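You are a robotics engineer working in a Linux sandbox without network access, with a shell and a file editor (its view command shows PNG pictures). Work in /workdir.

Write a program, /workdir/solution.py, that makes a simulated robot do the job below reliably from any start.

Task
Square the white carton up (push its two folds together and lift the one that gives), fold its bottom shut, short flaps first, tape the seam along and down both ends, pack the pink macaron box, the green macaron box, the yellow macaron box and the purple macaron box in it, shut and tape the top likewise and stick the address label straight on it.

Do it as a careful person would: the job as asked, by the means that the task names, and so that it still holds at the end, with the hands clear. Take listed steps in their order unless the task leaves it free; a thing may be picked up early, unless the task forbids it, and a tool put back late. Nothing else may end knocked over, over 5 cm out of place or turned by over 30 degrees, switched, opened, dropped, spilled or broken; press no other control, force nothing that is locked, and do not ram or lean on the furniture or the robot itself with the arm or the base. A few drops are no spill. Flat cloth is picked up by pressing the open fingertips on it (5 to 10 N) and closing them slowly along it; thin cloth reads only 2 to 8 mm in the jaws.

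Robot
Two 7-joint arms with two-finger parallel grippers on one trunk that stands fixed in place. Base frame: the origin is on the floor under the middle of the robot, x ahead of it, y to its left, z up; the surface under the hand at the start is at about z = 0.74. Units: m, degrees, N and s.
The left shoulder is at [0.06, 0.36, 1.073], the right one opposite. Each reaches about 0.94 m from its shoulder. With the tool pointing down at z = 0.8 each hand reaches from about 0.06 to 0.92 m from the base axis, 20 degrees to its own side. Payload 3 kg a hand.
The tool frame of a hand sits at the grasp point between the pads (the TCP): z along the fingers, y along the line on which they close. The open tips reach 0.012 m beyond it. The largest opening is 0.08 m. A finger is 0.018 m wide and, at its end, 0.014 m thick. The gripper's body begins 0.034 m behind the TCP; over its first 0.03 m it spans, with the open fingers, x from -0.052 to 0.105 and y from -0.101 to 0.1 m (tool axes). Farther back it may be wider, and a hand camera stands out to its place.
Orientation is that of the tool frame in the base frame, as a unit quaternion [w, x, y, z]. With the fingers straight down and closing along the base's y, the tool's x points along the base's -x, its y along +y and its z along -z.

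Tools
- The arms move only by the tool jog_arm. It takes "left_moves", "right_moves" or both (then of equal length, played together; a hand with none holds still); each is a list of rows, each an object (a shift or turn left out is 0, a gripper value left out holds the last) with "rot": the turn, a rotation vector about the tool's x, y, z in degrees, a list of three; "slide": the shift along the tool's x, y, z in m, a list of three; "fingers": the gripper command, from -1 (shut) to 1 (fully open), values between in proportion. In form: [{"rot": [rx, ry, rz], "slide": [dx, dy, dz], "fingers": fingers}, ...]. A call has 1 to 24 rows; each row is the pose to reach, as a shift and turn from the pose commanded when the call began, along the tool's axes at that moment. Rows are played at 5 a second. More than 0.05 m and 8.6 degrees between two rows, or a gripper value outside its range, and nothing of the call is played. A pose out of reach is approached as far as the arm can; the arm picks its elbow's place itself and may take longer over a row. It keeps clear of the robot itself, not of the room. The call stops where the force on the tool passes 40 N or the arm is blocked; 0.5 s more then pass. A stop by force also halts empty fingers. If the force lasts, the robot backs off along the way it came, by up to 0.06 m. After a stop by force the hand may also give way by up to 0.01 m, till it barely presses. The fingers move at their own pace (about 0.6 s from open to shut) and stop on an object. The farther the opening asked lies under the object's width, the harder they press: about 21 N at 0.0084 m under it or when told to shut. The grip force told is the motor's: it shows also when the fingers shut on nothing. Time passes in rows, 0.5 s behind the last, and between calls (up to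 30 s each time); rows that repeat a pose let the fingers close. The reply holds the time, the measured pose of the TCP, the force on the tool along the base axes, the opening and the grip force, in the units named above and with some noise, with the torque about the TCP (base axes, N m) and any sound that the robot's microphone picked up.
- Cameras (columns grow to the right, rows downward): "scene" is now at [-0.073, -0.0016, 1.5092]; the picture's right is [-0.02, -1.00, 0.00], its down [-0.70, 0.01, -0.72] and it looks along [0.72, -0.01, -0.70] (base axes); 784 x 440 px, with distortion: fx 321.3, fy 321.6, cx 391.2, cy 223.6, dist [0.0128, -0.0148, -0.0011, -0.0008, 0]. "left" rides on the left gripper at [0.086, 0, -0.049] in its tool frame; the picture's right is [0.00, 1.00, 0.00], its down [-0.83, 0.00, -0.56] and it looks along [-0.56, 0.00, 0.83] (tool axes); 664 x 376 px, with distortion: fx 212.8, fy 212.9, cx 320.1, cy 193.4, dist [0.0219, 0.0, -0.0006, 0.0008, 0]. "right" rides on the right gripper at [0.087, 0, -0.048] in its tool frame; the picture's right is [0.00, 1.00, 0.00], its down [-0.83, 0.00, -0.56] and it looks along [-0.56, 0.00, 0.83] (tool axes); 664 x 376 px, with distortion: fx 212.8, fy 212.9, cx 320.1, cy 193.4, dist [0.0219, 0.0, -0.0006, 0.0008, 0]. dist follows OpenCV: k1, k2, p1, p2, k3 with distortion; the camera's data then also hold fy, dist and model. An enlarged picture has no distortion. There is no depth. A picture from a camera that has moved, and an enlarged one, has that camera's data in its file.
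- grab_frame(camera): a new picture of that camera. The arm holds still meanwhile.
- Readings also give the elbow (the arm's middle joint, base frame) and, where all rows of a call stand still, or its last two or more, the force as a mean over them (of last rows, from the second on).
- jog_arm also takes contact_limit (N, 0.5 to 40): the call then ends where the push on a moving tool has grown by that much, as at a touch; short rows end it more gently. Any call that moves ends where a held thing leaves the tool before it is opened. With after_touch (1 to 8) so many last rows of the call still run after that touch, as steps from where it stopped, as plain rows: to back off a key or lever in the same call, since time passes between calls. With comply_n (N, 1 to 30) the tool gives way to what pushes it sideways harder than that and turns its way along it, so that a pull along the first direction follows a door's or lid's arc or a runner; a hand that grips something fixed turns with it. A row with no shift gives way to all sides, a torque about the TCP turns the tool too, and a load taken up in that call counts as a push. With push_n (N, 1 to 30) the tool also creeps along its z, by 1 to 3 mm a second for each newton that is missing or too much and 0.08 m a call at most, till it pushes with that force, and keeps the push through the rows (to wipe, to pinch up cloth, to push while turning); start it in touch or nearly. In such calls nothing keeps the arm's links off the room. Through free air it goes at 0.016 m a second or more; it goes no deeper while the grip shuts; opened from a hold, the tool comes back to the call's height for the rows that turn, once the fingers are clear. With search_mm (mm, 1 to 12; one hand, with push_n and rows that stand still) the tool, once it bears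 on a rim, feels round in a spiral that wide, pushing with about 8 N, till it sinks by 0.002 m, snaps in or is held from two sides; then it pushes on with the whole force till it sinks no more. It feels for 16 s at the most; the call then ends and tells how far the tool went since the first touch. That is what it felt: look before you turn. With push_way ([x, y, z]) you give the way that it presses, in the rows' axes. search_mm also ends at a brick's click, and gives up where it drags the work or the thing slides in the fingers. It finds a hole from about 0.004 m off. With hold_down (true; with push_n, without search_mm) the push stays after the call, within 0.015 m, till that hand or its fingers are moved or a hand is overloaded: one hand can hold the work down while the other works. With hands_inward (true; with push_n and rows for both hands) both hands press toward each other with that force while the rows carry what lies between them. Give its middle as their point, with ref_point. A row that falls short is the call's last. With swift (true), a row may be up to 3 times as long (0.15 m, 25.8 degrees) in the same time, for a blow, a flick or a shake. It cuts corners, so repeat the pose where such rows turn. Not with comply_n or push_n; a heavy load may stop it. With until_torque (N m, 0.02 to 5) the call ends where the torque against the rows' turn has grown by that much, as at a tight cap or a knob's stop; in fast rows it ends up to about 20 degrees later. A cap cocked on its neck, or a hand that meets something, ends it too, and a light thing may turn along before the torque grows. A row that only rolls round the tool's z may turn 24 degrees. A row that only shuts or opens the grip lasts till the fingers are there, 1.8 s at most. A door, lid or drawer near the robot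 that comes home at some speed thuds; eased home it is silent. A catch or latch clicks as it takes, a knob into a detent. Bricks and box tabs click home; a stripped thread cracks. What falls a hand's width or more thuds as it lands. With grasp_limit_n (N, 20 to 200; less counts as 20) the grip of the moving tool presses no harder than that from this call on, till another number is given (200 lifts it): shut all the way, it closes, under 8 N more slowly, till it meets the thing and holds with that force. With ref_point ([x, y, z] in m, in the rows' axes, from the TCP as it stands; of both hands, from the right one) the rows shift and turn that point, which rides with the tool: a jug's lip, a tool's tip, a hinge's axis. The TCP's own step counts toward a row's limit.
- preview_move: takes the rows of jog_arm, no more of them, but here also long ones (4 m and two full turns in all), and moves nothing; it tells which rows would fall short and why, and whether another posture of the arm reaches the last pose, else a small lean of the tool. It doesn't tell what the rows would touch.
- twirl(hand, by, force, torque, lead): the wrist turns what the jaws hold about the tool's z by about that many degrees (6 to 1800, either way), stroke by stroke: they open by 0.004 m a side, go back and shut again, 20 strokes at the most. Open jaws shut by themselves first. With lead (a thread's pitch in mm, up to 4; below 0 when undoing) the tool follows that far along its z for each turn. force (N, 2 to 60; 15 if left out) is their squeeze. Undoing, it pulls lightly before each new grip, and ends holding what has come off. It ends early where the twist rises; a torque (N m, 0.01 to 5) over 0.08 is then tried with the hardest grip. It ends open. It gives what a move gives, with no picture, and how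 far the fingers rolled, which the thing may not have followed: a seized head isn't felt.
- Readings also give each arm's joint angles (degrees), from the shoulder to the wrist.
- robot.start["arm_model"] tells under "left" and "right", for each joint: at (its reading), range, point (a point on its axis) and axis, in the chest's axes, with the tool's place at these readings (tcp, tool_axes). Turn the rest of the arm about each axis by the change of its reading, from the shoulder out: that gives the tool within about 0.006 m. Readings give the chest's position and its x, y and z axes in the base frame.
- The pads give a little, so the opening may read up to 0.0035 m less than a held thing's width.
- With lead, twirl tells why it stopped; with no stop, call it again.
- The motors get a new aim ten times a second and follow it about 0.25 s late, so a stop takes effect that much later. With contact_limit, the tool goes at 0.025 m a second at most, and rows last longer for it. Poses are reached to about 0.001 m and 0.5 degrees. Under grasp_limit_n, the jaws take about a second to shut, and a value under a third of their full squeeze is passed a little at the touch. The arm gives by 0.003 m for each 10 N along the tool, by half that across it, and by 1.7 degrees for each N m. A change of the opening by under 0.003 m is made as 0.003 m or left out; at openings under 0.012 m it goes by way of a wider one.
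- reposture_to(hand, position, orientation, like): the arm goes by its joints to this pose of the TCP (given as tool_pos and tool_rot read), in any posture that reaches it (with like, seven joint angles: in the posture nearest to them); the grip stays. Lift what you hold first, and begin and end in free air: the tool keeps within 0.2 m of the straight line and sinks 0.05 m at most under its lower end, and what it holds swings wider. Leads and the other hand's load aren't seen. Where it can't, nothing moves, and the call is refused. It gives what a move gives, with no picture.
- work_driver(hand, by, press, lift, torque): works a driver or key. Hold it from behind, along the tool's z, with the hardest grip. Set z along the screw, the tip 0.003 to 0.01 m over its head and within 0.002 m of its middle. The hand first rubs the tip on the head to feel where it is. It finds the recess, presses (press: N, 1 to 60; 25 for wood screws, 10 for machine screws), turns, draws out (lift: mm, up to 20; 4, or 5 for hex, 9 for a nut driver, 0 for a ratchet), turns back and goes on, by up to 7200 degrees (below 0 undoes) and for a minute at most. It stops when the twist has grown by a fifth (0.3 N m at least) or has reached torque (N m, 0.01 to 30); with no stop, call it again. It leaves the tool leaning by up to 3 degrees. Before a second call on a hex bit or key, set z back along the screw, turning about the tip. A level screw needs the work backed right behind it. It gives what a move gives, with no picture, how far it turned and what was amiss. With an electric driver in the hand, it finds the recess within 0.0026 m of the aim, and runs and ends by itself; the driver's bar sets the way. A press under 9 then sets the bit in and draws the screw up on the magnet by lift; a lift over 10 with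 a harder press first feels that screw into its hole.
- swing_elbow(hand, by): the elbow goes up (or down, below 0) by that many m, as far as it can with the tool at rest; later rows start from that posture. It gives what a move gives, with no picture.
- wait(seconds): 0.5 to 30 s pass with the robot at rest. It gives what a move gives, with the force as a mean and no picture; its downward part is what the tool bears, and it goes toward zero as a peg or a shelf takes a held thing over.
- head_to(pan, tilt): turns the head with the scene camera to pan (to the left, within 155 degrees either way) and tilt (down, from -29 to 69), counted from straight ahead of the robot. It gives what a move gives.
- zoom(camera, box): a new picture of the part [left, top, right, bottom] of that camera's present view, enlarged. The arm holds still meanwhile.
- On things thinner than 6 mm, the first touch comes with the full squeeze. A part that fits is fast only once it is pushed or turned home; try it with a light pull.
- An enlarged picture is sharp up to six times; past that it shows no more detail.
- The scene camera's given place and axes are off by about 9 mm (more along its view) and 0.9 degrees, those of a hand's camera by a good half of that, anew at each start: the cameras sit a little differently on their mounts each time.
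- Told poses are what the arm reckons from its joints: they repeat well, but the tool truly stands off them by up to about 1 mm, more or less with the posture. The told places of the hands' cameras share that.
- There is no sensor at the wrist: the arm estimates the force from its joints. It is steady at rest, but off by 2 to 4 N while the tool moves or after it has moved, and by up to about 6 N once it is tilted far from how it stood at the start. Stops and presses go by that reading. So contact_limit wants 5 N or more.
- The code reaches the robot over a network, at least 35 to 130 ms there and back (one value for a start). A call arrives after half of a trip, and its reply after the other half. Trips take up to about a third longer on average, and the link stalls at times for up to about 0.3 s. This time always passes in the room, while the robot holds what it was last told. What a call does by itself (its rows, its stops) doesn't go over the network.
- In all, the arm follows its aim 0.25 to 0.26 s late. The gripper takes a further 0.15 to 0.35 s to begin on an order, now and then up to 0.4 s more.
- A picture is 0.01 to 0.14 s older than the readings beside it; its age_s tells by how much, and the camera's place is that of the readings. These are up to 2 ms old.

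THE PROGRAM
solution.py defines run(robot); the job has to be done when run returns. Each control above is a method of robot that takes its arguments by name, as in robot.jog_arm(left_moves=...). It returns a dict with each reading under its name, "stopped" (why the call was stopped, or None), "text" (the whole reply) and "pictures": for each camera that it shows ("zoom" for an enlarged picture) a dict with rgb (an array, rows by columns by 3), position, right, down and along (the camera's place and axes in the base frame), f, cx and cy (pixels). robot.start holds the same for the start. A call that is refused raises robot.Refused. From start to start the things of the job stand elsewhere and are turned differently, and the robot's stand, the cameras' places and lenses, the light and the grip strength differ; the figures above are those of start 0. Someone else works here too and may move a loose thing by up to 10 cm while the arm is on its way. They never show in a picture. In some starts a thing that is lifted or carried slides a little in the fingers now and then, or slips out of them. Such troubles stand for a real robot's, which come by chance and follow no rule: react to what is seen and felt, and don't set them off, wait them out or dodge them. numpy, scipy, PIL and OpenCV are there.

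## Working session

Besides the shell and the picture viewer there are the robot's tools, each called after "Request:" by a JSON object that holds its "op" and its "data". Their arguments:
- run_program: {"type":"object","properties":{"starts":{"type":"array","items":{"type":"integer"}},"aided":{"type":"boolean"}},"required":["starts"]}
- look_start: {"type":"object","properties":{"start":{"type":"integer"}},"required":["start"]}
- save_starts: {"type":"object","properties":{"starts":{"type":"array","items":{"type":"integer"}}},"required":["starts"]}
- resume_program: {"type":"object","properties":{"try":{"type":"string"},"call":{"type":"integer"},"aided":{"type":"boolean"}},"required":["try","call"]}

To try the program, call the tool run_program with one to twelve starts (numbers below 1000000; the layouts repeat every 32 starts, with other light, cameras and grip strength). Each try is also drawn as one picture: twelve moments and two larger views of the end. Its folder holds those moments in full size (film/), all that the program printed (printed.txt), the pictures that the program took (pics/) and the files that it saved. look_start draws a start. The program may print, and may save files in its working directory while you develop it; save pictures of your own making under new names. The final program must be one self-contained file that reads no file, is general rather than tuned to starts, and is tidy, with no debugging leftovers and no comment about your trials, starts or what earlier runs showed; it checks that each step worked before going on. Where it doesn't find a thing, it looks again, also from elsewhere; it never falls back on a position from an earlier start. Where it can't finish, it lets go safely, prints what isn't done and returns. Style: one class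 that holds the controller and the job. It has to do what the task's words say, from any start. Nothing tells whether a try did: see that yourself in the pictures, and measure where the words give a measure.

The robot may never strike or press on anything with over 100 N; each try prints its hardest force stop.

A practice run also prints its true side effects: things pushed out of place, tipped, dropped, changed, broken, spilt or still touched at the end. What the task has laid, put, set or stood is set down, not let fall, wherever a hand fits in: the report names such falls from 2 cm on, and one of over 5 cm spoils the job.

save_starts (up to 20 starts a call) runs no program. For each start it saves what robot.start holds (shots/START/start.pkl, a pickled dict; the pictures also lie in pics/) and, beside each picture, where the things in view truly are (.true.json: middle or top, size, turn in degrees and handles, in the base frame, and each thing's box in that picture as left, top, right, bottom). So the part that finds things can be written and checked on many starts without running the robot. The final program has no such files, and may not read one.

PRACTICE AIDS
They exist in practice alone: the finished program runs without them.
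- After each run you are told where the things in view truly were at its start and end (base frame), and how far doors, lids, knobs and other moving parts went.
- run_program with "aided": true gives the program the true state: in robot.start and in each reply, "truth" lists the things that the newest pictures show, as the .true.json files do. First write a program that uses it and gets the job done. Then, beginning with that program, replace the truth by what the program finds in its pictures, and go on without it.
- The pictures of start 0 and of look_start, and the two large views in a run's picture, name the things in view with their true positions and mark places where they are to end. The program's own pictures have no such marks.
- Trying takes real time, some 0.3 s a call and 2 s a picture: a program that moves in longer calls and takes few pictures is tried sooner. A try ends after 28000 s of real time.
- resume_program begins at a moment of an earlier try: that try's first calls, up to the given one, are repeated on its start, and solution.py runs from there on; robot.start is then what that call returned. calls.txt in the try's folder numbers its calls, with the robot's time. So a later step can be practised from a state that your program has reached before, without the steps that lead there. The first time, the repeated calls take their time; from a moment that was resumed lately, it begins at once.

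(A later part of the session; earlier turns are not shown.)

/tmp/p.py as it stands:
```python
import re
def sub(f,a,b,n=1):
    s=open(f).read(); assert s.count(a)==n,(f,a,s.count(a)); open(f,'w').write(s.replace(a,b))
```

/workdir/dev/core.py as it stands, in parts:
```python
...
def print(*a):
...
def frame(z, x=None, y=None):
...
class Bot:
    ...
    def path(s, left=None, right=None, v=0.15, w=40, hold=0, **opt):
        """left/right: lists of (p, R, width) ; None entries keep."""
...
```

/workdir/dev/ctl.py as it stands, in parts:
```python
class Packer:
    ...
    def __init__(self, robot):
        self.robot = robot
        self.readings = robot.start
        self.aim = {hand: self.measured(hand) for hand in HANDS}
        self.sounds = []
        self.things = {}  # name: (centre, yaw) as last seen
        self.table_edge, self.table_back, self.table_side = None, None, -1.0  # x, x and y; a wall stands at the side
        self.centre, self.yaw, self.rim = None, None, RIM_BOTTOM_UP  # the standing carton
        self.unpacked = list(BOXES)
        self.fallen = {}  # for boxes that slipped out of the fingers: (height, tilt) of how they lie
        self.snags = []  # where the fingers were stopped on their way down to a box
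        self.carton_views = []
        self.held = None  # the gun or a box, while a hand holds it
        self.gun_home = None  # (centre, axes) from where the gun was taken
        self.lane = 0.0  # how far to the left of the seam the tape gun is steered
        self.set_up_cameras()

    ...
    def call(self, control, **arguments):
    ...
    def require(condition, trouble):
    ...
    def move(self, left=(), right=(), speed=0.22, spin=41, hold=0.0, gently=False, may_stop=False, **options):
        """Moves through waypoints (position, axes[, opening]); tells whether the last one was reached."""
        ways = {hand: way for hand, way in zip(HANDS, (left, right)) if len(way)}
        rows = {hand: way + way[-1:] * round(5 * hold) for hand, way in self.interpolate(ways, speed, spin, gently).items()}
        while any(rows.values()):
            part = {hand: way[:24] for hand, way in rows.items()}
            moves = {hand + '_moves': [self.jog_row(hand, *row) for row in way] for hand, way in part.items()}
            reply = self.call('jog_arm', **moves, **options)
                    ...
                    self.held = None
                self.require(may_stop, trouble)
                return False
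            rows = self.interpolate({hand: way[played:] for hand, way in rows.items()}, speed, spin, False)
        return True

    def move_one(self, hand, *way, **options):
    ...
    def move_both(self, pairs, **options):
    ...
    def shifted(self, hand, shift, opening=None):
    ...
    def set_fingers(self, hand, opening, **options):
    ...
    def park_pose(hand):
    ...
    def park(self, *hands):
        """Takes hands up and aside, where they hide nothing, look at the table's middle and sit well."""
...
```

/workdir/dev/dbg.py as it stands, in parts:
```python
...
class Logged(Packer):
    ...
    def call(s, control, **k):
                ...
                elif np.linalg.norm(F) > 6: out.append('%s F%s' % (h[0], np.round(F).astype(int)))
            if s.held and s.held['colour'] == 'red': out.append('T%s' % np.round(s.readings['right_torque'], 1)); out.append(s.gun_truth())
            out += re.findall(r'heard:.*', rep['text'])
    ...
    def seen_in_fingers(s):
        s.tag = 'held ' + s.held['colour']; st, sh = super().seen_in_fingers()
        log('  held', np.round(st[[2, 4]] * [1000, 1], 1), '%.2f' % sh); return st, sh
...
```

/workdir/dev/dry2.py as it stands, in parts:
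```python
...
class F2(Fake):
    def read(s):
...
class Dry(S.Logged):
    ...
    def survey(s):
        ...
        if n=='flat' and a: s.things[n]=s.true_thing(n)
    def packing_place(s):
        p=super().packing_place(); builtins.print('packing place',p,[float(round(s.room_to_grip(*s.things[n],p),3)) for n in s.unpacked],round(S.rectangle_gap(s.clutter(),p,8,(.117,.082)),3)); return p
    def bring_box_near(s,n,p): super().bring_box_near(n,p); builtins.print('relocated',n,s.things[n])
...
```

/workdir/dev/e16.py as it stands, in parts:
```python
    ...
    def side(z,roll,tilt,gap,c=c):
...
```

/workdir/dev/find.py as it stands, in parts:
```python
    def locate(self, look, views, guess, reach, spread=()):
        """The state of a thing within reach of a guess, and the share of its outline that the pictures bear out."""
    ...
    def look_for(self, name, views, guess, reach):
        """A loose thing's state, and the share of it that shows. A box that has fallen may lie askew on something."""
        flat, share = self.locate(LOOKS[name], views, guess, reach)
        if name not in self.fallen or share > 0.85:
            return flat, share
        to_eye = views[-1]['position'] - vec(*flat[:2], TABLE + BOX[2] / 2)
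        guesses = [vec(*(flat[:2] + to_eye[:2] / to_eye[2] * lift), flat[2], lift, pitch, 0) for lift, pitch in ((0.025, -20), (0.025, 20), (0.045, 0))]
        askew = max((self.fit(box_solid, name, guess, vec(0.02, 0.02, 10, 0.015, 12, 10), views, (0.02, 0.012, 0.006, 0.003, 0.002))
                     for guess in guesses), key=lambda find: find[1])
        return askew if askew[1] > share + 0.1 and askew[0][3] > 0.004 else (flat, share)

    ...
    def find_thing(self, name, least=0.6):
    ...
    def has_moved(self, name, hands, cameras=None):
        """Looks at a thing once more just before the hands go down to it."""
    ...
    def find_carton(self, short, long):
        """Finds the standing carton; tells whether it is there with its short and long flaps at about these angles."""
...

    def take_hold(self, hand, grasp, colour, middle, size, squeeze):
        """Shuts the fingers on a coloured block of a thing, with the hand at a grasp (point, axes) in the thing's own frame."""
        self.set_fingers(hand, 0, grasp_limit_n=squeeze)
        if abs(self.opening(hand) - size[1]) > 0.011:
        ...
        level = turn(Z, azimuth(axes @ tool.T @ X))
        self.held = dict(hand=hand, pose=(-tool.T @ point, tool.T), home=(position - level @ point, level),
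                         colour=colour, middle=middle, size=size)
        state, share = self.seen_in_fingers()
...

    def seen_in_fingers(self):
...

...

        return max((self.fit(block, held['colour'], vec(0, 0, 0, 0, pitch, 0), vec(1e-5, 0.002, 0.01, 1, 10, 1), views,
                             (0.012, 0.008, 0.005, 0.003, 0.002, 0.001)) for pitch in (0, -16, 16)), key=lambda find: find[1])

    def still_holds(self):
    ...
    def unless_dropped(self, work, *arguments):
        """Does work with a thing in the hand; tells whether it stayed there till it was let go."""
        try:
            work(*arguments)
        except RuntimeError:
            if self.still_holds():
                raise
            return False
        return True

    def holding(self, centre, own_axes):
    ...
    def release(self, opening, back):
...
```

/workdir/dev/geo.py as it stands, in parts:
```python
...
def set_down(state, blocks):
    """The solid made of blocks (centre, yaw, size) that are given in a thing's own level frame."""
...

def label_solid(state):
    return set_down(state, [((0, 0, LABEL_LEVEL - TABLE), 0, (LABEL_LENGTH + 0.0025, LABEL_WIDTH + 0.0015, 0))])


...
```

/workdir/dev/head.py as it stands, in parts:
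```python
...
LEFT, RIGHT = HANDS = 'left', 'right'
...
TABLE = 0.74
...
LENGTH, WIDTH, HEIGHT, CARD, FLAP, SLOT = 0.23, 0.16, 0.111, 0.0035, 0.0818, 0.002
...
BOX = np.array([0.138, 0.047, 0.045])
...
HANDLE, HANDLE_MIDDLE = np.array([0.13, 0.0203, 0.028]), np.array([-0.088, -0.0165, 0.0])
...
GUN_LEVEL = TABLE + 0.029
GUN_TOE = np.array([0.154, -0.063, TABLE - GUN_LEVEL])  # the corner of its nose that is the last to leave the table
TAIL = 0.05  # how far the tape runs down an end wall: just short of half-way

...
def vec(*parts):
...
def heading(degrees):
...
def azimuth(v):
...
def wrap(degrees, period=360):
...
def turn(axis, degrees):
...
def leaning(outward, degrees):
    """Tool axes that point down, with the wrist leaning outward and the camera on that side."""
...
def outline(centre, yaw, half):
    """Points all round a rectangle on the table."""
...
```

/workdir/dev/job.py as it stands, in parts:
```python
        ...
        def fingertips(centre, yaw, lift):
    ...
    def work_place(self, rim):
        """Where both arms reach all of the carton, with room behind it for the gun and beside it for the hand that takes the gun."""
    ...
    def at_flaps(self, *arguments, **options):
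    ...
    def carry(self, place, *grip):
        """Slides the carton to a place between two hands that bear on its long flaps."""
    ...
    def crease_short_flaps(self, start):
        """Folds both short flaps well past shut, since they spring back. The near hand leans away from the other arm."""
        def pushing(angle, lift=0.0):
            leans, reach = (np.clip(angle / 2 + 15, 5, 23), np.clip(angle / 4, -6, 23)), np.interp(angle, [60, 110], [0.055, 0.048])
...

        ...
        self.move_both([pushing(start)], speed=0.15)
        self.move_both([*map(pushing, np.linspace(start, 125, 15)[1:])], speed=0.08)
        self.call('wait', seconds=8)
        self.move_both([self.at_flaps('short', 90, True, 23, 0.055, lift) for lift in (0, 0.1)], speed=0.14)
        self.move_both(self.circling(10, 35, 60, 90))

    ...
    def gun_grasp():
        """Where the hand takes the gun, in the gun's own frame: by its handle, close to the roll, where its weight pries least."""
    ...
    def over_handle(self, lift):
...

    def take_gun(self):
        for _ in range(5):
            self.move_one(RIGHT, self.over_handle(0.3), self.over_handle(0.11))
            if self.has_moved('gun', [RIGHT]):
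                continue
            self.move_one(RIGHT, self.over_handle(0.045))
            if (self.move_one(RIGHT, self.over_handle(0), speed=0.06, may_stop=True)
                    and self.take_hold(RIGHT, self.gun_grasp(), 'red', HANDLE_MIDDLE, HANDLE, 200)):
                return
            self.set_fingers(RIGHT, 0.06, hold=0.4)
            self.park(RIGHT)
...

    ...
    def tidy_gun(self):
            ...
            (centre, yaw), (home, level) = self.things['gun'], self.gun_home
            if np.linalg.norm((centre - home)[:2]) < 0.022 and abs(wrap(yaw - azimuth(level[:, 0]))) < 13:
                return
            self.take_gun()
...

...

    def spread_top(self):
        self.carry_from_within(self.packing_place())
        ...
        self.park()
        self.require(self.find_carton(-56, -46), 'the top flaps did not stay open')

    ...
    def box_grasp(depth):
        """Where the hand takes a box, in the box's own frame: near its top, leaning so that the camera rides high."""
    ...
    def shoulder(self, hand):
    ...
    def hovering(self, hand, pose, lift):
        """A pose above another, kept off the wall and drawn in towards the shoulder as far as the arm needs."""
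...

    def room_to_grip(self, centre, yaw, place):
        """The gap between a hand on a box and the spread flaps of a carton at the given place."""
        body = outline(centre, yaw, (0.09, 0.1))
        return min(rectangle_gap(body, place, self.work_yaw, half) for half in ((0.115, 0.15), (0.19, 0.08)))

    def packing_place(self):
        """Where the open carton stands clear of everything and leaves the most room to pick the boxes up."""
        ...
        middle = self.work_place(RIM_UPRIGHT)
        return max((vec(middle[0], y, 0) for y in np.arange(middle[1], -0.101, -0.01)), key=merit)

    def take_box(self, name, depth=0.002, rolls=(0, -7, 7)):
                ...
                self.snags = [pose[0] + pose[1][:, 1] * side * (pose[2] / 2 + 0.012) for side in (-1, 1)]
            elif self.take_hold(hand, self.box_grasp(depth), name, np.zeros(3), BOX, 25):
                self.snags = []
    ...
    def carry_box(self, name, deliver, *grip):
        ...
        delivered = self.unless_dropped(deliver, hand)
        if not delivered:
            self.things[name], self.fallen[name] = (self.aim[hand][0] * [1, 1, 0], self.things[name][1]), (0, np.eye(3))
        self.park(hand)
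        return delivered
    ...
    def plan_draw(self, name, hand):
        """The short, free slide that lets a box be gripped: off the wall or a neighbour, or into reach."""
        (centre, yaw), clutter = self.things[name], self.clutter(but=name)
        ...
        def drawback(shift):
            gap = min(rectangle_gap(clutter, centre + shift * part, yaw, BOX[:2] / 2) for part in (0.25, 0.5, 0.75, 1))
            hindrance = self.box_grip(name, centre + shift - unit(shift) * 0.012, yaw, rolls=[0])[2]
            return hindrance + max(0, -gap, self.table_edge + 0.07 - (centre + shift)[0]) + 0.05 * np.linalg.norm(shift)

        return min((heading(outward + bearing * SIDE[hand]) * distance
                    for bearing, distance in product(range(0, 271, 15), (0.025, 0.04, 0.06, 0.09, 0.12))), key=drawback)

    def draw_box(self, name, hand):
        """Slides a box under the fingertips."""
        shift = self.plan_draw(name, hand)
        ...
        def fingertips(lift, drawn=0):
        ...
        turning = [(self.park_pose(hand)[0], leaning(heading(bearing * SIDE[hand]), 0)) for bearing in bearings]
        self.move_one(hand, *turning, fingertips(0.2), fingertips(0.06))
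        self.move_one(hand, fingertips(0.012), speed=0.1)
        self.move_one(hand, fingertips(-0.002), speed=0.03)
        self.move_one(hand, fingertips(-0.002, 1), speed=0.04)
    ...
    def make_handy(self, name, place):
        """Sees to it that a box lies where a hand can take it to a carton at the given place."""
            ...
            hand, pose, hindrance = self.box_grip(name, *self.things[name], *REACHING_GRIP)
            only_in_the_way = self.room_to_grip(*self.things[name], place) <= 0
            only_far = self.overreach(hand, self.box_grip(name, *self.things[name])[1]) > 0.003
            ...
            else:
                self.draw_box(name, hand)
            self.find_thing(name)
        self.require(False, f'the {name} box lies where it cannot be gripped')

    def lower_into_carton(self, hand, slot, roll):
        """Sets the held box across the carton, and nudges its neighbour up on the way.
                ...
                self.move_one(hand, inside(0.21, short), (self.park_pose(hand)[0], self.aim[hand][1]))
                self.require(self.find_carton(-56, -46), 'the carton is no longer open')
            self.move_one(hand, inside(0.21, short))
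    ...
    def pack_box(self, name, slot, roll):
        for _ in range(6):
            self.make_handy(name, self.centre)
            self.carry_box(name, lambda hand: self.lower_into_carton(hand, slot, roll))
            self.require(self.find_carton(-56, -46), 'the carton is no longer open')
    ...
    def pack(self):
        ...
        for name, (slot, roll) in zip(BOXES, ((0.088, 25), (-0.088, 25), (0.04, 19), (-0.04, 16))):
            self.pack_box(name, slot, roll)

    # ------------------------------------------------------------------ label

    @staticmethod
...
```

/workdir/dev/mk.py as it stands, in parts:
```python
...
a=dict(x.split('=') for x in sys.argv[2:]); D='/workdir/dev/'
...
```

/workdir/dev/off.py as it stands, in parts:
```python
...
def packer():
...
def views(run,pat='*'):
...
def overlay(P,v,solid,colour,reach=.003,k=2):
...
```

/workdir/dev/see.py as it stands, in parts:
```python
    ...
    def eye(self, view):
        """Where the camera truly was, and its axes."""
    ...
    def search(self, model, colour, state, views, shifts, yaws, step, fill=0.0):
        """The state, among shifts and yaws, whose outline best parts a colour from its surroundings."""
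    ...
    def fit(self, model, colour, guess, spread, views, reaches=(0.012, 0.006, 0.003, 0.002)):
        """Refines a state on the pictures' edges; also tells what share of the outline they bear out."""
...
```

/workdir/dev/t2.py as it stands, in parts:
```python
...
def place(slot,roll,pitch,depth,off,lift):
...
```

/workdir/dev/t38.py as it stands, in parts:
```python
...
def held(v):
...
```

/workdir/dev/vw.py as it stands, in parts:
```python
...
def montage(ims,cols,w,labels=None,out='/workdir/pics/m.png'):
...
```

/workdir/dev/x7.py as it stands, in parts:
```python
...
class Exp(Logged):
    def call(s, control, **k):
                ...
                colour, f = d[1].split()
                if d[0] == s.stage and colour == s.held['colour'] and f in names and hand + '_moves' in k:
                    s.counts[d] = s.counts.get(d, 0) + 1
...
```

```bash
cd /workdir/dev; cat > /tmp/e1.py <<'E'
exec(open('/tmp/p.py').read())
# --- jolt retry
sub('ctl.py','''        """Moves through waypoints (position, axes[, opening]); tells whether the last one was reached."""
''','''        """Moves through waypoints (position, axes[, opening]); tells whether the last one was reached.

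        After an unlooked-for stop by force the hands feel their way on: a jolt does not come again, an obstacle does.
        """
''')
sub('ctl.py','''            part = {hand: way[:24] for hand, way in rows.items()}
''','''            part, before = {hand: way[:24] for hand, way in rows.items()}, dict(self.aim)
''')
sub('ctl.py','''                self.require(may_stop, trouble)
                return False
''','''                if may_stop or 'contact_limit' in options or 'passed its limit' not in trouble:
                    self.require(may_stop, trouble)
                    return False
                options['contact_limit'], played = 25, int(re.search(r'row (\\d+)', trouble)[1]) - 1
                rows = {hand: rows.get(hand, [before[hand]] * 24) for hand in HANDS}
''')
sub('ctl.py',"# for boxes that slipped out","# for things that slipped out")
# --- overturned gun
sub('geo.py','''def label_solid(state):''','''def overturned_gun_solid(state):
    """What shows red of a gun that lies with its side plate up: the handle, and a sliver of the hub."""
    return set_down(state, [((-0.094, -HANDLE_MIDDLE[1], 0.027), 0, (0.118, *HANDLE[1:])), ((0.036, -0.034, 0.05), 0, (0.044, 0.014, 0))])


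def label_solid(state):''')
sub('find.py','''that shows. A box that has fallen may lie askew on something."""''','''that shows. Once fallen, a box may lie askew on something and the gun on its back."""''')
sub('find.py','''            return flat, share
        to_eye''','''            return flat, share
        if name == 'gun':
            turned, overturned = (self.locate((model, 'red', range(-180, 180, 10), 0), views, guess, reach)
                                  for model in (gun_solid, overturned_gun_solid))
            return (vec(*overturned[0], 0, 0, 180), overturned[1]) if overturned[1] > turned[1] else turned
        to_eye''')
sub('find.py','''    def take_hold(self, hand, grasp, colour, middle, size, squeeze):
        """Shuts the fingers on a coloured block of a thing, with the hand at a grasp (point, axes) in the thing's own frame."""
''','''    def take_hold(self, hand, name, grasp, squeeze):
        """Shuts the fingers on a box or the gun's handle, with the hand at a grasp (point, axes) in the thing's own frame."""
        middle, size = (HANDLE_MIDDLE, HANDLE) if name == 'gun' else (np.zeros(3), BOX)
''')
sub('find.py','''dict(hand=hand, pose=(-tool.T @ point, tool.T), home=(position - level @ point, level),
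                         colour=colour, middle=middle, size=size)''','''dict(hand=hand, name=name, pose=(-tool.T @ point, tool.T), home=(position - level @ point, level),
                         middle=middle, size=size)''')
sub('find.py',"held['colour']","LOOKS[held['name']][1]")
sub('find.py','''        try:
            work(*arguments)
        except RuntimeError:
            if self.still_holds():
                raise
            return False
''','''        name, hand = self.held['name'], self.held['hand']
        try:
            work(*arguments)
        except RuntimeError:
            if self.still_holds():
                raise
            self.things[name], self.fallen[name] = (self.aim[hand][0] * [1, 1, 0], self.things[name][1]), (0, np.eye(3))
            return False
''')
sub('job.py','''        if not delivered:
            self.things[name], self.fallen[name] = (self.aim[hand][0] * [1, 1, 0], self.things[name][1]), (0, np.eye(3))
''','')
sub('job.py',"self.take_hold(hand, self.box_grasp(depth), name, np.zeros(3), BOX, 25)","self.take_hold(hand, name, self.box_grasp(depth), 25)")
sub('job.py','''    def take_gun(self):
        for _ in range(5):
            self.move_one(RIGHT, self.over_handle(0.3), self.over_handle(0.11))
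            if self.has_moved('gun', [RIGHT]):
                continue
            self.move_one(RIGHT, self.over_handle(0.045))
            if (self.move_one(RIGHT, self.over_handle(0), speed=0.06, may_stop=True)
                    and self.take_hold(RIGHT, self.gun_grasp(), 'red', HANDLE_MIDDLE, HANDLE, 200)):
                return
''','''    def gun_is_overturned(self):
        return 'gun' in self.fallen and self.fallen['gun'][1][2, 2] < 0

    def turn_gun_over(self):
        """Turns the gun end over end: held lightly by its tail, it swivels between the pads and hangs nose down."""
        (centre, yaw), (home, level) = self.things['gun'], self.gun_home
        lever = GUN_TOE[0] - GUN_TAIL[0]
        barred = azimuth(home - self.shoulder(RIGHT))  # the one bearing that the wrist cannot turn its camera through
        first = wrap(yaw - barred) + barred - 180
        last = barred - 27 if azimuth(level[:, 0]) < barred + 8 else barred - 333

        def pose(position, bearing, lean=0, opening=None):
            return self.hovering(RIGHT, (position, leaning(heading(bearing), lean), opening), 0)

        def over_tail(lift, bearing=first, opening=0.042):
            centre, yaw = self.things['gun']
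            return pose(centre + turn(Z, yaw) @ (GUN_TAIL * [1, -1, 1]) + Z * (GUN_LEVEL + lift), bearing + yaw - start_yaw, 0, opening)

        def risen(angle, lift=0.0):
            toe = home + turn(Z, last) @ (GUN_TAIL + X * lever) + Z * (TABLE - home[2] + lift)
            return pose(toe + turn(Z, last) @ turn(Y, angle) @ vec(-lever, 0, GUN_LEVEL - TABLE), last, -0.39 * angle)

        def lay_over():
            hanging, standing = over_tail(lever + 0.04, first, None), risen(90, 0.06)
            self.move_one(RIGHT, hanging, speed=0.07, gently=True)
            self.move_one(RIGHT, *(pose(hanging[0] + (standing[0] - hanging[0]) * part, first + (last - first) * part) for part in (0.5, 1)),
                          standing, speed=0.1, spin=30)
            self.move_one(RIGHT, risen(90, -0.015), contact_limit=6, may_stop=True)
            self.move_one(RIGHT, *(risen(angle, 0.002) for angle in range(75, -1, -15)), speed=0.07)
            self.things['gun'] = home * [1, 1, 0], wrap(last)
            self.release(0.042, 0.06)

        start_yaw = yaw
        self.move_one(RIGHT, over_tail(0.33, (first - 90) / 2), over_tail(0.3), over_tail(0.11))
        if not self.has_moved('gun', [RIGHT]) and self.gun_is_overturned():
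            self.move_one(RIGHT, over_tail(0.045))
            self.move_one(RIGHT, over_tail(-0.002), contact_limit=10, may_stop=True)
            if self.take_hold(RIGHT, 'gun', (GUN_TAIL, leaning(-X, 0)), 20):
                self.unless_dropped(lay_over)

    def take_gun(self):
        for _ in range(6):
            if self.gun_is_overturned():
                self.turn_gun_over()
            else:
                self.move_one(RIGHT, self.over_handle(0.3), self.over_handle(0.11))
                if self.has_moved('gun', [RIGHT]) or self.gun_is_overturned():
                    continue
                self.move_one(RIGHT, self.over_handle(0.045))
                if (self.move_one(RIGHT, self.over_handle(0), speed=0.06, may_stop=True)
                        and self.take_hold(RIGHT, 'gun', self.gun_grasp(), 200)):
                    return
''')
sub('job.py','''            if np.linalg.norm((centre - home)[:2]) < 0.022 and abs(wrap(yaw - azimuth(level[:, 0]))) < 13:
''','''            in_place = np.linalg.norm((centre - home)[:2]) < 0.022 and abs(wrap(yaw - azimuth(level[:, 0]))) < 13
            if in_place and not self.gun_is_overturned():
''')
sub('head.py','''TAIL = 0.05 ''','''GUN_TAIL = np.array([-0.133, HANDLE_MIDDLE[1], 0.0])  # near the end of its handle
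TAIL = 0.05 ''')
# --- heaped contents
sub('job.py','''        """Folds both short flaps well past shut, since they spring back. The near hand leans away from the other arm."""
''','''        """Folds both short flaps as far past shut as the contents allow, since they spring back.

        The near hand leans away from the other arm.
        """
''')
sub('job.py','''        self.move_both([*map(pushing, np.linspace(start, 125, 15)[1:])], speed=0.08)
        self.call('wait', seconds=8)
''','''        self.move_both([*map(pushing, np.linspace(start, 85, 11)[1:])], speed=0.08)
        fully = self.move_both([*map(pushing, (95, 105, 115, 125))], speed=0.08, contact_limit=14, may_stop=True)
        self.call('wait', seconds=8 if fully else 30)
''')
# --- boxes by the flaps
sub('job.py','''    def spread_top(self):''','''    def find_open_carton(self):
        self.require(self.find_carton(-56, -46), 'the carton does not stand with its top spread open')

    def shift_open_carton(self, place):
        """Slides the open carton between fingers that bear on the rims of its long walls from within."""
        def within(lift, angle=4):
            return self.at_flaps('long', angle, False, 10, 0.066, lift - FLAP)

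        if np.linalg.norm(place - self.centre) > 0.025:
            self.move_both([within(0.13)])
            self.move_both([within(0), within(0, 0)], speed=0.08)
            self.carry(place, 0, False, 10, 0.066, -FLAP)
            self.move_both([within(0), within(0.13)], speed=0.12)
            self.park()
            self.find_open_carton()

    def spread_top(self):''')
sub('job.py',"self.require(self.find_carton(-56, -46), 'the top flaps did not stay open')","self.find_open_carton()")
sub('job.py',"self.require(self.find_carton(-56, -46), 'the carton is no longer open')","self.find_open_carton()",2)
sub('job.py','''    def room_to_grip(self, centre, yaw, place):
        """The gap between a hand on a box and the spread flaps of a carton at the given place."""
        body = outline(centre, yaw, (0.09, 0.1))
''','''    def room_to_grip(self, centre, yaw, place, breadth=0.09):
        """The gap between a hand on a box and the spread flaps of a carton at the given place."""
        body = outline(centre, yaw, (breadth, 0.1))
''')
sub('job.py','''    def packing_place(self):''','''    def packing_place(self, leftward=0.0):''')
sub('job.py',"np.arange(middle[1], -0.101, -0.01)","np.arange(middle[1] + leftward, -0.101, -0.01)")
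sub('job.py','''be gripped: off the wall or a neighbour, or into reach."""''','''be gripped: off the wall, a neighbour or the flaps, or into reach."""''')
sub('job.py','''yaw, rolls=[0])[2]
''','''yaw, rolls=[0])[2]
            if self.centre is not None:
                hindrance += max(0, 0.015 - self.room_to_grip(centre + shift, yaw, self.centre))
                hindrance += max(0, -self.room_to_grip(centre, azimuth(shift), self.centre, 0.02))
''')
sub('job.py','''        self.move_one(hand, *turning, fingertips(0.2), fingertips(0.06))
        self.move_one(hand, fingertips(0.012), speed=0.1)
''','''        self.move_one(hand, *turning, fingertips(0.2, 1), fingertips(0.06, 1))
        self.move_one(hand, fingertips(0.012, 1), fingertips(0.012), speed=0.1)
''')
sub('job.py','''"""Slides a box under the fingertips."""''','''"""Slides a box under the fingertips, which come in from the free side."""''')
sub('job.py',"only_in_the_way = self.room_to_grip","only_in_the_way = self.centre is None and self.room_to_grip")
sub('job.py','''                self.draw_box(name, hand)
            self.find_thing(name)
''','''                self.draw_box(name, hand)
            if self.centre is not None:
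                self.find_open_carton()
            self.find_thing(name)
''')
sub('job.py','''            self.make_handy(name, self.centre)
''','''            if self.room_to_grip(*self.things[name], self.centre) <= 0:
                self.shift_open_carton(self.packing_place(leftward=0.12))
                self.find_thing(name)
            self.make_handy(name, self.centre)
''')
sub('job.py','''            self.pack_box(name, slot, roll)
''','''            self.pack_box(name, slot, roll)
        if self.centre[1] > self.work_place(self.rim)[1]:
            self.shift_open_carton(self.work_place(self.rim))
''')
sub('dbg.py',"s.held['colour'] == 'red'","s.held['name'] == 'gun'")
sub('dbg.py',"'held ' + s.held['colour']","'held ' + s.held['name']")
sub('x7.py',"colour == s.held['colour']","colour == s.held['name']")
sub('dry2.py',"def packing_place(s):\n        p=super().packing_place()","def packing_place(s,**k):\n        p=super().packing_place(**k)")
E
python3 /tmp/e1.py && ./mk.py Logged && cat > t42.py <<'E'
exec(open('off.py').read())
ims=[];labs=[]
def run(r,pats,guess,reach=(.12,.12)):
    V=[v for p in pats for v in views(r,p)]
    P=packer(); P.corrections=V[0]['corrections']; P.fallen={'gun':(0,np.eye(3))}
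    t=time.time(); a,b=(P.locate((m,'red',range(-180,180,10),0),V,vec(*guess,0),reach) for m in (gun_solid,overturned_gun_solid))
    T=V[-1]['truth'].get('red tape gun')
    print(r,pats,'up',np.round(a[0],3).tolist(),'%.2f'%a[1],'over',np.round(b[0],3).tolist(),'%.2f'%b[1],T and (T['centre'],T['yaw'],T.get('tilt')),'%.1fs'%(time.time()-t))
    ims.append(overlay(P,V[-1],overturned_gun_solid(b[0]),'red')); labs.append(r+str(pats))
run('046_start44',['259*'],(.57,-.26)); run('046_start44',['253*'],(.57,-.26)); run('046_start44',['261*','264*'],(.68,-.16),(.25,.17)); run('046_start44',['267*','270*'],(.68,-.16),(.25,.17))
run('046_start44',['129*'],(.6,-.25))
for r in ('040_start33','040_start36','040_start38','040_start47'):
    fs=sorted(glob.glob(f'/workdir/runs/{r}/views/*'))[-12:]; print([os.path.basename(f) for f in fs])
    n=[int(os.path.basename(f)[:3]) for f in fs if 'right' in f]
    for k in n[-3:-1]: run(r,['%d*'%(k-3),'%d*'%k],(.68,-.16),(.25,.17))
vw.montage(ims[:12],4,400,labs)
E
python3 t42.py
```

```text
046_start44 ['259*'] up [0.545, -0.256, 32.844] 0.49 over [0.565, -0.285, 32.502] 0.66 None 0.6s
046_start44 ['253*'] up [0.544, -0.259, 39.031] 0.47 over [0.563, -0.286, 39.089] 0.91 None 0.5s
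046_start44 ['261*', '264*'] up [0.545, -0.255, 34.276] 0.23 over [0.565, -0.284, 34.174] 0.43 None 1.6s
046_start44 ['267*', '270*'] up [0.548, -0.255, 38.548] 0.22 over [0.566, -0.286, 32.781] 0.41 None 1.6s
046_start44 ['129*'] up [0.609, -0.247, -1.528] 0.94 over [0.62, -0.281, -1.835] 0.68 None 0.5s
['367_scene.pkl', '368_scene.pkl', '370_left.pkl', '371_right.pkl', '373_scene.pkl', '374_scene.pkl', '376_left.pkl', '377_right.pkl', '379_scene.pkl', '380_scene.pkl', '382_left.pkl', '383_right.pkl']
040_start33 ['368*', '371*'] up [0.871, -0.033, 59.008] 0.22 over [0.791, -0.172, -120.966] 0.33 ([0.786, -0.174, 0.767], -125.0, 176) 1.4s
040_start33 ['374*', '377*'] up [0.871, -0.033, 59.042] 0.25 over [0.792, -0.167, -121.262] 0.36 ([0.786, -0.174, 0.767], -125.0, 176) 1.5s
['408_scene.pkl', '409_scene.pkl', '411_left.pkl', '412_right.pkl', '414_scene.pkl', '415_scene.pkl', '417_left.pkl', '418_right.pkl', '420_scene.pkl', '421_scene.pkl', '423_left.pkl', '424_right.pkl']
040_start36 ['409*', '412*'] up [0.893, -0.021, -30.592] 0.26 over [0.89, -0.055, -30.881] 0.52 ([0.88, -0.051, 0.767], -37.0, 176) 1.6s
040_start36 ['415*', '418*'] up [0.894, -0.023, -34.452] 0.34 over [0.888, -0.058, -34.493] 0.56 ([0.88, -0.051, 0.767], -37.0, 176) 1.5s
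['461_scene.pkl', '462_scene.pkl', '464_left.pkl', '465_right.pkl', '467_scene.pkl', '468_scene.pkl', '470_left.pkl', '471_right.pkl', '473_scene.pkl', '474_scene.pkl', '476_left.pkl', '477_right.pkl']
040_start38 ['462*', '465*'] up [0.594, -0.308, 27.416] 0.25 over [0.611, -0.339, 26.854] 0.56 ([0.614, -0.337, 0.767], 31.0, 176) 1.6s
040_start38 ['468*', '471*'] up [0.593, -0.308, 27.781] 0.26 over [0.61, -0.339, 27.317] 0.35 ([0.614, -0.337, 0.767], 31.0, 176) 1.4s
['447_scene.pkl', '448_scene.pkl', '450_left.pkl', '451_right.pkl', '453_scene.pkl', '454_scene.pkl', '456_left.pkl', '457_right.pkl', '459_scene.pkl', '460_scene.pkl', '462_left.pkl', '463_right.pkl']
040_start47 ['448*', '451*'] up [0.807, -0.174, 146.62] 0.16 over [0.951, -0.289, -43.721] 0.18 ([0.793, -0.179, 0.789], 162.0, 90) 1.5s
040_start47 ['454*', '457*'] up [0.793, -0.18, 152.832] 0.21 over [0.805, -0.134, 146.356] 0.26 ([0.793, -0.179, 0.789], 162.0, 90) 1.5s
```

View /workdir/pics/m.png

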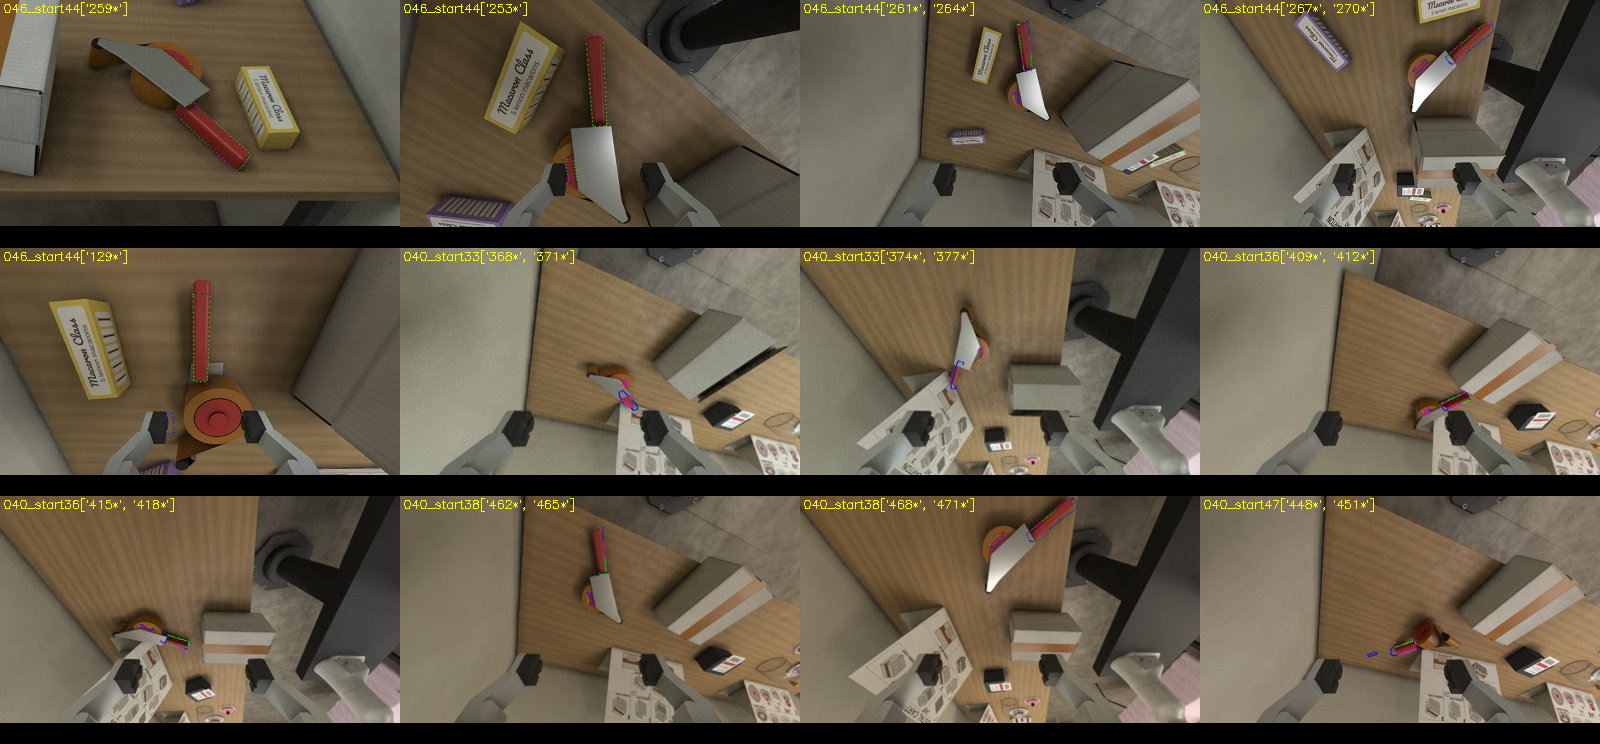

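```bash
cd /workdir/dev; cat > t43.py <<'E'
exec(open('off.py').read())
def model(s):
    F=turn(Z,s[2]); c=vec(*s[:2],TABLE)
    return [(c+F@vec(-.094,.0165,s[3]),F@turn(Y,s[4])@turn(X,s[5]),vec(s[6],.0203,.028)/2)]
for r,pats,g in (('046_start44',['253*','259*','261*','264*','270*','276*'],(.565,-.284,36)),('040_start38',['462*','465*','471*','477*'],(.614,-.337,31)),('040_start33',['368*','371*','377*','383*'],(.786,-.174,-125))):
    V=[v for p in pats for v in views(r,p)]
    P=packer(); P.corrections=V[0]['corrections']
    s,sh=P.fit(model,'red',vec(*g,.03,0,0,.118),vec(.02,.02,10,.01,6,4,.01),V,(.012,.008,.005,.003,.002,.002))
    print(r,np.round(s,4).tolist(),sh)
    def m2(t):
        F=turn(Z,g[2]); return [(vec(*g[:2],TABLE)+F@vec(t[0],t[1],.05),F,vec(t[2],t[3],0)/2)]
    print(P.fit(m2,'red',vec(.036,-.034,.044,.014),vec(.01,.01,.01,.01),V)[0].round(4).tolist())
E
python3 t43.py
```

```text
046_start44 [0.5657, -0.2824, 36.1993, 0.0221, -2.7838, -5.217, 0.1152] 0.66009116
[0.0406, -0.0331, 0.0561, 0.0148]
040_start38 [0.6094, -0.3386, 29.8703, 0.0212, -2.9704, -5.3409, 0.1081] 0.8034123
[0.0351, -0.0324, 0.054, 0.0201]
040_start33 [0.7878, -0.1766, -125.2213, 0.0208, -3.8806, 1.5544, 0.1141] 0.5551076
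[0.0304, -0.0317, 0.0473, 0.0153]
```

```bash
cd /workdir/dev; cat > /tmp/e2.py <<'E'
exec(open('/tmp/p.py').read())
sub('geo.py','''    return set_down(state, [((-0.094, -HANDLE_MIDDLE[1], 0.027), 0, (0.118, *HANDLE[1:])), ((0.036, -0.034, 0.05), 0, (0.044, 0.014, 0))])
''','''    (centre, axes, half), sliver = set_down(state, [((-0.094, -HANDLE_MIDDLE[1], 0.0215), 0, (0.114, *HANDLE[1:])),
                                                    ((0.036, -0.0325, 0.05), 0, (0.052, 0.016, 0))])
    return [(centre, axes @ turn(Y, -3), half), sliver]
''')
s=open('job.py').read(); a=s.index('    def turn_gun_over'); b=s.index('    def take_gun')
open('job.py','w').write(s[:a]+'''    def camera_bearing(self, degrees):
        """A bearing for the right hand's camera over the gun, within the one turn that the wrist allows."""
        barred = azimuth(self.gun_home[0] - self.shoulder(RIGHT))
        return barred - 180 + np.clip(wrap(degrees - barred + 180), -153, 153)

    def over_tail(self, lift):
        centre, yaw = self.things['gun']
        position = centre + turn(Z, yaw) @ (GUN_TAIL * [1, -1, 1]) + Z * (TABLE + 0.023)
        return self.hovering(RIGHT, (position, leaning(-heading(yaw), 0), 0.042), lift)

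    def turn_gun_over(self):
        """Takes an overturned gun lightly by its tail, where it can swivel between the pads, and turns it end over end."""
        halfway = heading((self.camera_bearing(self.things['gun'][1] + 180) - 90) / 2)
        self.move_one(RIGHT, (self.over_tail(0.33)[0], leaning(halfway, 0)), self.over_tail(0.3), self.over_tail(0.11))
        if not self.has_moved('gun', [RIGHT]) and self.gun_is_overturned():
            self.move_one(RIGHT, self.over_tail(0.045))
            self.move_one(RIGHT, self.over_tail(0), contact_limit=10, may_stop=True)
            if self.take_hold(RIGHT, 'gun', (GUN_TAIL, leaning(-X, 0)), 20):
                self.unless_dropped(self.swing_gun_over)

    def swing_gun_over(self):
        """Lifts the gun till it hangs, turns it round, stands it on its nose and lowers its tail on the other side."""
        def risen(angle, lift):
            toe = home + turn(Z, last) @ (GUN_TAIL + X * lever) + Z * TABLE
            tail = toe + turn(Z, last) @ turn(Y, angle) @ vec(-lever, 0, GUN_LEVEL - TABLE)
            return self.hovering(RIGHT, (tail, leaning(heading(last), -0.39 * angle), None), lift)

        home, lever = self.gun_home[0] * [1, 1, 0], GUN_TOE[0] - GUN_TAIL[0]
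        first, last = self.camera_bearing(self.things['gun'][1] + 180), self.camera_bearing(azimuth(self.gun_home[1][:, 0]))
        hanging, standing = self.hovering(RIGHT, self.shifted(RIGHT, 0), lever + 0.07), risen(90, 0.07)
        self.move_one(RIGHT, hanging, speed=0.08, gently=True)
        self.move_one(RIGHT, *(self.hovering(RIGHT, (hanging[0] + (standing[0] - hanging[0]) * part, leaning(heading(first + (last - first) * part), 0), None), 0)
                               for part in (0.3, 0.6, 0.9)), standing, speed=0.1, spin=30)
        self.move_one(RIGHT, risen(90, -0.015), contact_limit=6, may_stop=True)
        self.move_one(RIGHT, *(risen(angle, 0.002) for angle in range(75, -1, -15)), speed=0.07)
        self.release(0.042, 0.06)
        self.things['gun'] = home, wrap(last)
        self.move_one(RIGHT, self.shifted(RIGHT, Z * 0.25), (self.park_pose(RIGHT)[0], leaning(heading((last - 90) / 2), 0)))

'''+s[b:])
E
python3 /tmp/e2.py; python3 t42.py | grep -v "^\["; cat > dry4.py <<'E'
"""dry run of the recoveries"""
import sys
src=open('/workdir/dev/dry2.py').read().split("Dry(f).run()")[0]; exec(src)
P=Dry(f); P.survey(); P.centre=P.work_place(S.RIM_BOTTOM_UP); P.yaw=P.work_yaw; P.stage='2'
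c,y=P.things['gun']; P.gun_home=(c+S.Z*S.GUN_LEVEL,S.turn(S.Z,y))
for dy in (35,-30,100,-110):
    P.things['gun']=c+S.vec(-.03,-.03,0),y+dy; P.fallen['gun']=(0,S.turn(S.X,180)); builtins.print('flip',dy)
    try: P.turn_gun_over()
    except RuntimeError as e: builtins.print('ERR',e)
    P.set_fingers('right',.06); P.park('right')
P.things['gun']=c,y; P.stage='4'; P.rim=S.RIM_UPRIGHT; P.centre=P.packing_place(); builtins.print('shift')
P.shift_open_carton(P.work_place(P.rim)+S.Y*.12); P.pack_box('purple',-.04,16); P.pack_box('yellow',.04,19); P.shift_open_carton(P.work_place(P.rim))
E
./mk.py Logged; for n in 12 29 0 20; do echo == $n; LINK=.036 python3 dry4.py $n 2>&1 | grep -v "repost\|^packing" | uniq | cut -c1-170 | head -24; done
```

```text
046_start44 ['259*'] up [0.545, -0.256, 32.844] 0.49 over [0.569, -0.287, 33.561] 0.59 None 0.6s
046_start44 ['253*'] up [0.544, -0.259, 39.031] 0.47 over [0.567, -0.285, 38.707] 0.79 None 0.5s
046_start44 ['261*', '264*'] up [0.545, -0.255, 34.276] 0.23 over [0.564, -0.28, 37.43] 0.54 None 1.5s
046_start44 ['267*', '270*'] up [0.548, -0.255, 38.548] 0.22 over [0.566, -0.284, 35.731] 0.60 None 1.5s
046_start44 ['129*'] up [0.609, -0.247, -1.528] 0.94 over [0.602, -0.28, -2.172] 0.61 None 0.5s
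040_start33 ['368*', '371*'] up [0.871, -0.033, 59.008] 0.22 over [0.788, -0.177, -124.685] 0.56 ([0.786, -0.174, 0.767], -125.0, 176) 1.4s
040_start33 ['374*', '377*'] up [0.871, -0.033, 59.042] 0.25 over [0.786, -0.176, -125.79] 0.52 ([0.786, -0.174, 0.767], -125.0, 176) 1.4s
040_start36 ['409*', '412*'] up [0.893, -0.021, -30.592] 0.26 over [0.884, -0.05, -34.475] 0.61 ([0.88, -0.051, 0.767], -37.0, 176) 1.3s
040_start36 ['415*', '418*'] up [0.894, -0.023, -34.452] 0.34 over [0.887, -0.051, -34.727] 0.46 ([0.88, -0.051, 0.767], -37.0, 176) 1.4s
040_start38 ['462*', '465*'] up [0.594, -0.308, 27.416] 0.25 over [0.612, -0.338, 29.472] 0.55 ([0.614, -0.337, 0.767], 31.0, 176) 1.5s
040_start38 ['468*', '471*'] up [0.593, -0.308, 27.781] 0.26 over [0.611, -0.336, 30.579] 0.62 ([0.614, -0.337, 0.767], 31.0, 176) 1.4s
040_start47 ['448*', '451*'] up [0.807, -0.174, 146.62] 0.16 over [0.821, -0.126, 141.306] 0.23 ([0.793, -0.179, 0.789], 162.0, 90) 1.4s
040_start47 ['454*', '457*'] up [0.793, -0.18, 152.832] 0.21 over [0.808, -0.138, 148.927] 0.29 ([0.793, -0.179, 0.789], 162.0, 90) 1.4s
== 12
flip 35
flip -30
flip 100
flip -110
2 turn_gun_over:1075<<module>:8 !! call 60 clear (0.295, 20, 14, 16) wall (0.151, 99) el [ 198 -312 1365] r err 0.000 lim (4, 7) low 1.096 q[ 20  12  -1 103   0  65 115]
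2 turn_gun_over:1075<<module>:8 !! call 61 clear (0.3, 4, 14, 26) wall (0.228, 99) el [ 225 -181 1290] r err 0.000 lim (1, 7) low 0.901 q[ 61  37 -46 111  36  47 108]
2 swing_gun_over:1092<unless_dropped:740 !! call 65 clear (0.3, 18, 14, 26) wall (0.285, 99) el [ 183 -227 1345] r err 0.000 lim (2, 7) low 0.792 q[ 70  23 -57 106  22  6
2 swing_gun_over:1092<unless_dropped:740 !! call 66 clear (0.311, 0, 14, 26) wall (0.268, 99) el [ 171 -244 1357] r err 0.000 lim (0, 7) low 1.072 q[ 73  20 -63  97  18  
shift
4 lower_into_carton:1513<<lambda>:1529 !! call 90 clear (-0.011, 14, 14, 20) wall (0.161, 16) el [ 244 -151 1243] r err 0.000 lim (54, 4) low 1.012 q[ 49  44  -1  60   7 
4 lower_into_carton:1515<<lambda>:1529 LINK (0.029, 1, 14, 26) [ 247. -147. 1235.]
   !! call 91 clear (-0.013, 0, 14, 20) wall (0.362, 99) el [ 247 -147 1235] r err 0.000 lim (53, 2) low 0.952 q[ 49  46  -1  66   7  89 -33]
4 park:387<carry_box:1423 LINK (0.03, 2, 14, 26) [  70. -387. 1398.]
   !! call 95 clear (-0.021, 3, 14, 21) wall (0.125, 99) el [  70 -387 1398] r err 0.000 lim (47, 2) low 0.865 q[ 28 -14 -21 125   5  67 -84]
4 lower_into_carton:1513<<lambda>:1529 LINK (0.024, 13, 24, 21) [ 218. -177. 1292.]
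   !! call 103 clear (-0.01, 13, 5, 21) wall (0.124, 4) el [ 218 -177 1292] r err 0.000 lim (47, 4) low 1.007 q[ 45  33  13  81 -31  75  -9]
4 lower_into_carton:1515<<lambda>:1529 !! call 104 clear (-0.016, 1, 4, 21) wall (0.338, 99) el [ 228 -168 1277] r err 0.000 lim (62, 2) low 0.947 q[ 45  37  12  84 -32  
4 lower_into_carton:1516<<lambda>:1529 !! call 105 clear (0.001, 0, 1, 21) wall (0.351, 99) el [ 260 -139 1207] r err 0.000 lim (48, 2) low 0.797 q[ 45  51   9  82 -36  5
4 park:387<carry_box:1423 !! call 108 clear (-0.019, 3, 4, 21) wall (0.144, 99) el [  68 -368 1399] r err 0.000 lim (46, 4) low 0.860 q[ 13 -14  -7 125   9  67 -87]
== 29
flip 35
flip -30
flip 100
flip -110
shift
drawn purple [-0.0593  0.0094  0.    ]
4 lower_into_carton:1513<<lambda>:1529 FAR {'right': 0.011}
   !! call 96 clear (0.105, 13, 14, 22) wall (0.17, 4) el [ 321 -170 1123] r err 0.015 lim (14, 4) low 1.010 q[ 37  67  -6  20  11 114 -32]
4 lower_into_carton:1515<<lambda>:1529 FAR {'right': 0.004}
4 lower_into_carton:1516<<lambda>:1529 FAR {'right': 0.002}
4 release:758<lower_into_carton:1521 FAR {'right': 0.004}
== 0
flip 35
flip -30
flip 100
flip -110
2 turn_gun_over:1075<<module>:8 !! call 62 clear (0.302, 3, 14, 26) wall (0.246, 99) el [ 274 -189 1250] r err 0.000 lim (1, 7) low 0.901 q[ 49  45 -39  93  33  54 112]
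2 swing_gun_over:1092<unless_dropped:740 !! call 66 clear (0.302, 18, 14, 26) wall (0.296, 99) el [ 243 -216 1302] r err 0.000 lim (2, 7) low 0.792 q[ 53  34 -45  87  25 
2 swing_gun_over:1092<unless_dropped:740 !! call 67 clear (0.309, 0, 14, 26) wall (0.282, 99) el [ 241 -230 1312] r err 0.000 lim (0, 7) low 1.072 q[ 51  32 -47  77  23  
shift
4 lower_into_carton:1513<<lambda>:1529 !! call 102 clear (-0.004, 13, 15, 21) wall (0.071, 16) el [ 218 -157 1274] r err 0.000 lim (55, 4) low 1.007 q[ 56  38 -11  75 -17
4 lower_into_carton:1515<<lambda>:1529 !! call 103 clear (-0.009, 1, 14, 21) wall (0.358, 99) el [ 225 -148 1259] r err 0.000 lim (58, 2) low 0.947 q[ 56  41 -11  79 -18 
4 park:387<carry_box:1423 !! call 107 clear (-0.013, 3, 14, 21) wall (0.116, 99) el [  71 -396 1397] r err 0.000 lim (48, 4) low 0.860 q[ 34 -15 -26 125   4  67 -82]
== 20
flip 35
2 swing_gun_over:1093<unless_dropped:740 !! call 19 clear (0.359, 5, 24, 26) wall (0.209, 99) el [ 157 -213 1348] r err 0.000 lim (0, 7) low 1.100 q[ 84  27 -78 113  64  
flip -30
2 swing_gun_over:1093<unless_dropped:740 !! call 35 clear (0.333, 20, 24, 28) wall (0.225, 99) el [ 174 -154 1300] r err 0.031 lim (0, 7) low 1.121 q[ 82  44 -88 103  57 
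2 swing_gun_over:1093<unless_dropped:740 !! call 36 clear (0.352, 0, 24, 28) wall (0.335, 22) el [ 155 -161 1314] r err 0.000 lim (2, 7) low 1.100 q[ 86  40 -87 112  77  
flip 100
2 swing_gun_over:1093<unless_dropped:740 !! call 53 clear (0.369, 22, 14, 4) wall (0.218, 99) el [ 160 -234 1357] r err 0.000 lim (0, 7) low 1.100 q[ 81  22 -73 114  59  
2 swing_gun_over:1096<unless_dropped:740 !! call 55 clear (0.363, 0, 14, 26) wall (0.207, 13) el [ 109 -252 1377] r err 0.000 lim (4, 7) low 0.936 q[ 108   19 -102  153  
flip -110
2 turn_gun_over:1075<<module>:8 !! call 63 clear (0.311, 21, 14, 16) wall (0.195, 99) el [ 113 -336 1394] r err 0.000 lim (3, 7) low 1.091 q[  9  -5  11 125   1  59 116]
2 turn_gun_over:1075<<module>:8 !! call 64 clear (0.321, 0, 14, 16) wall (0.23, 99) el [ 210 -317 1360] r err 0.000 lim (0, 7) low 0.901 q[ 12  14   7 134  -3  32 119]
2 turn_gun_over:1077<<module>:8 !! call 65 clear (0.389, 0, 14, 21) wall (0.255, 99) el [ 250 -302 1332] r err 0.000 lim (0, 7) low 0.836 q[ 15  23   4 133  -3  24 119]
2 turn_gun_over:1078<<module>:8 !! call 66 clear (0.406, 0, 14, 21) wall (0.268, 99) el [ 278 -291 1307] r err 0.000 lim (0, 7) low 0.791 q[ 17  30   2 131  -3  19 119]
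2 take_hold:699<turn_gun_over:1079 !! call 67 clear (0.414, 0, 14, 21) wall (0.273, 99) el [ 278 -291 1307] r err 0.000 lim (0, 7) low 0.791 q[ 17  30   2 131  -3  19 119
2 swing_gun_over:1092<unless_dropped:740 !! call 68 clear (0.319, 23, 14, 16) wall (0.228, 99) el [ 125 -336 1392] r err 0.000 lim (0, 7) low 0.792 q[ 15  -2   4 128   0 
2 swing_gun_over:1092<unless_dropped:740 !! call 69 clear (0.306, 9, 14, 16) wall (0.221, 99) el [ 101 -343 1397] r err 0.000 lim (3, 7) low 1.072 q[ 15  -7   4 119   1  
2 swing_gun_over:1093<unless_dropped:740 !! call 70 clear (0.309, 8, 24, 28) wall (0.233, 99) el [ 178  -73 1175] r err 0.005 lim (0, 7) low 1.100 q[-97 -75  76 112 103  
shift
4 lower_into_carton:1513<<lambda>:1529 !! call 92 clear (-0.019, 15, 14, 20) wall (0.144, 5) el [ 224 -147 1259] r err 0.000 lim (54, 2) low 1.012 q[ 55  41  -8  66  11  
4 lower_into_carton:1515<<lambda>:1529 LINK (0.032, 2, 4, 26) [ 226. -141. 1249.]
   !! call 93 clear (-0.025, 1, 14, 21) wall (0.419, 99) el [ 226 -141 1249] r err 0.000 lim (56, 2) low 0.952 q[ 55  43  -8  71  12  87 -34]
4 lower_into_carton:1516<<lambda>:1529 !! call 94 clear (0.011, 0, 14, 21) wall (0.43, 99) el [ 237 -115 1196] r err 0.000 lim (46, 2) low 0.802 q[ 56  53  -7  75  13  72
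4 park:387<carry_box:1423 LINK (0.027, 2, 4, 26) [  72. -401. 1397.]
   !! call 97 clear (-0.031, 3, 14, 21) wall (0.163, 99) el [  72 -401 1397] r err 0.000 lim (48, 4) low 0.865 q[ 37 -15 -29 125   3  67 -82]
```

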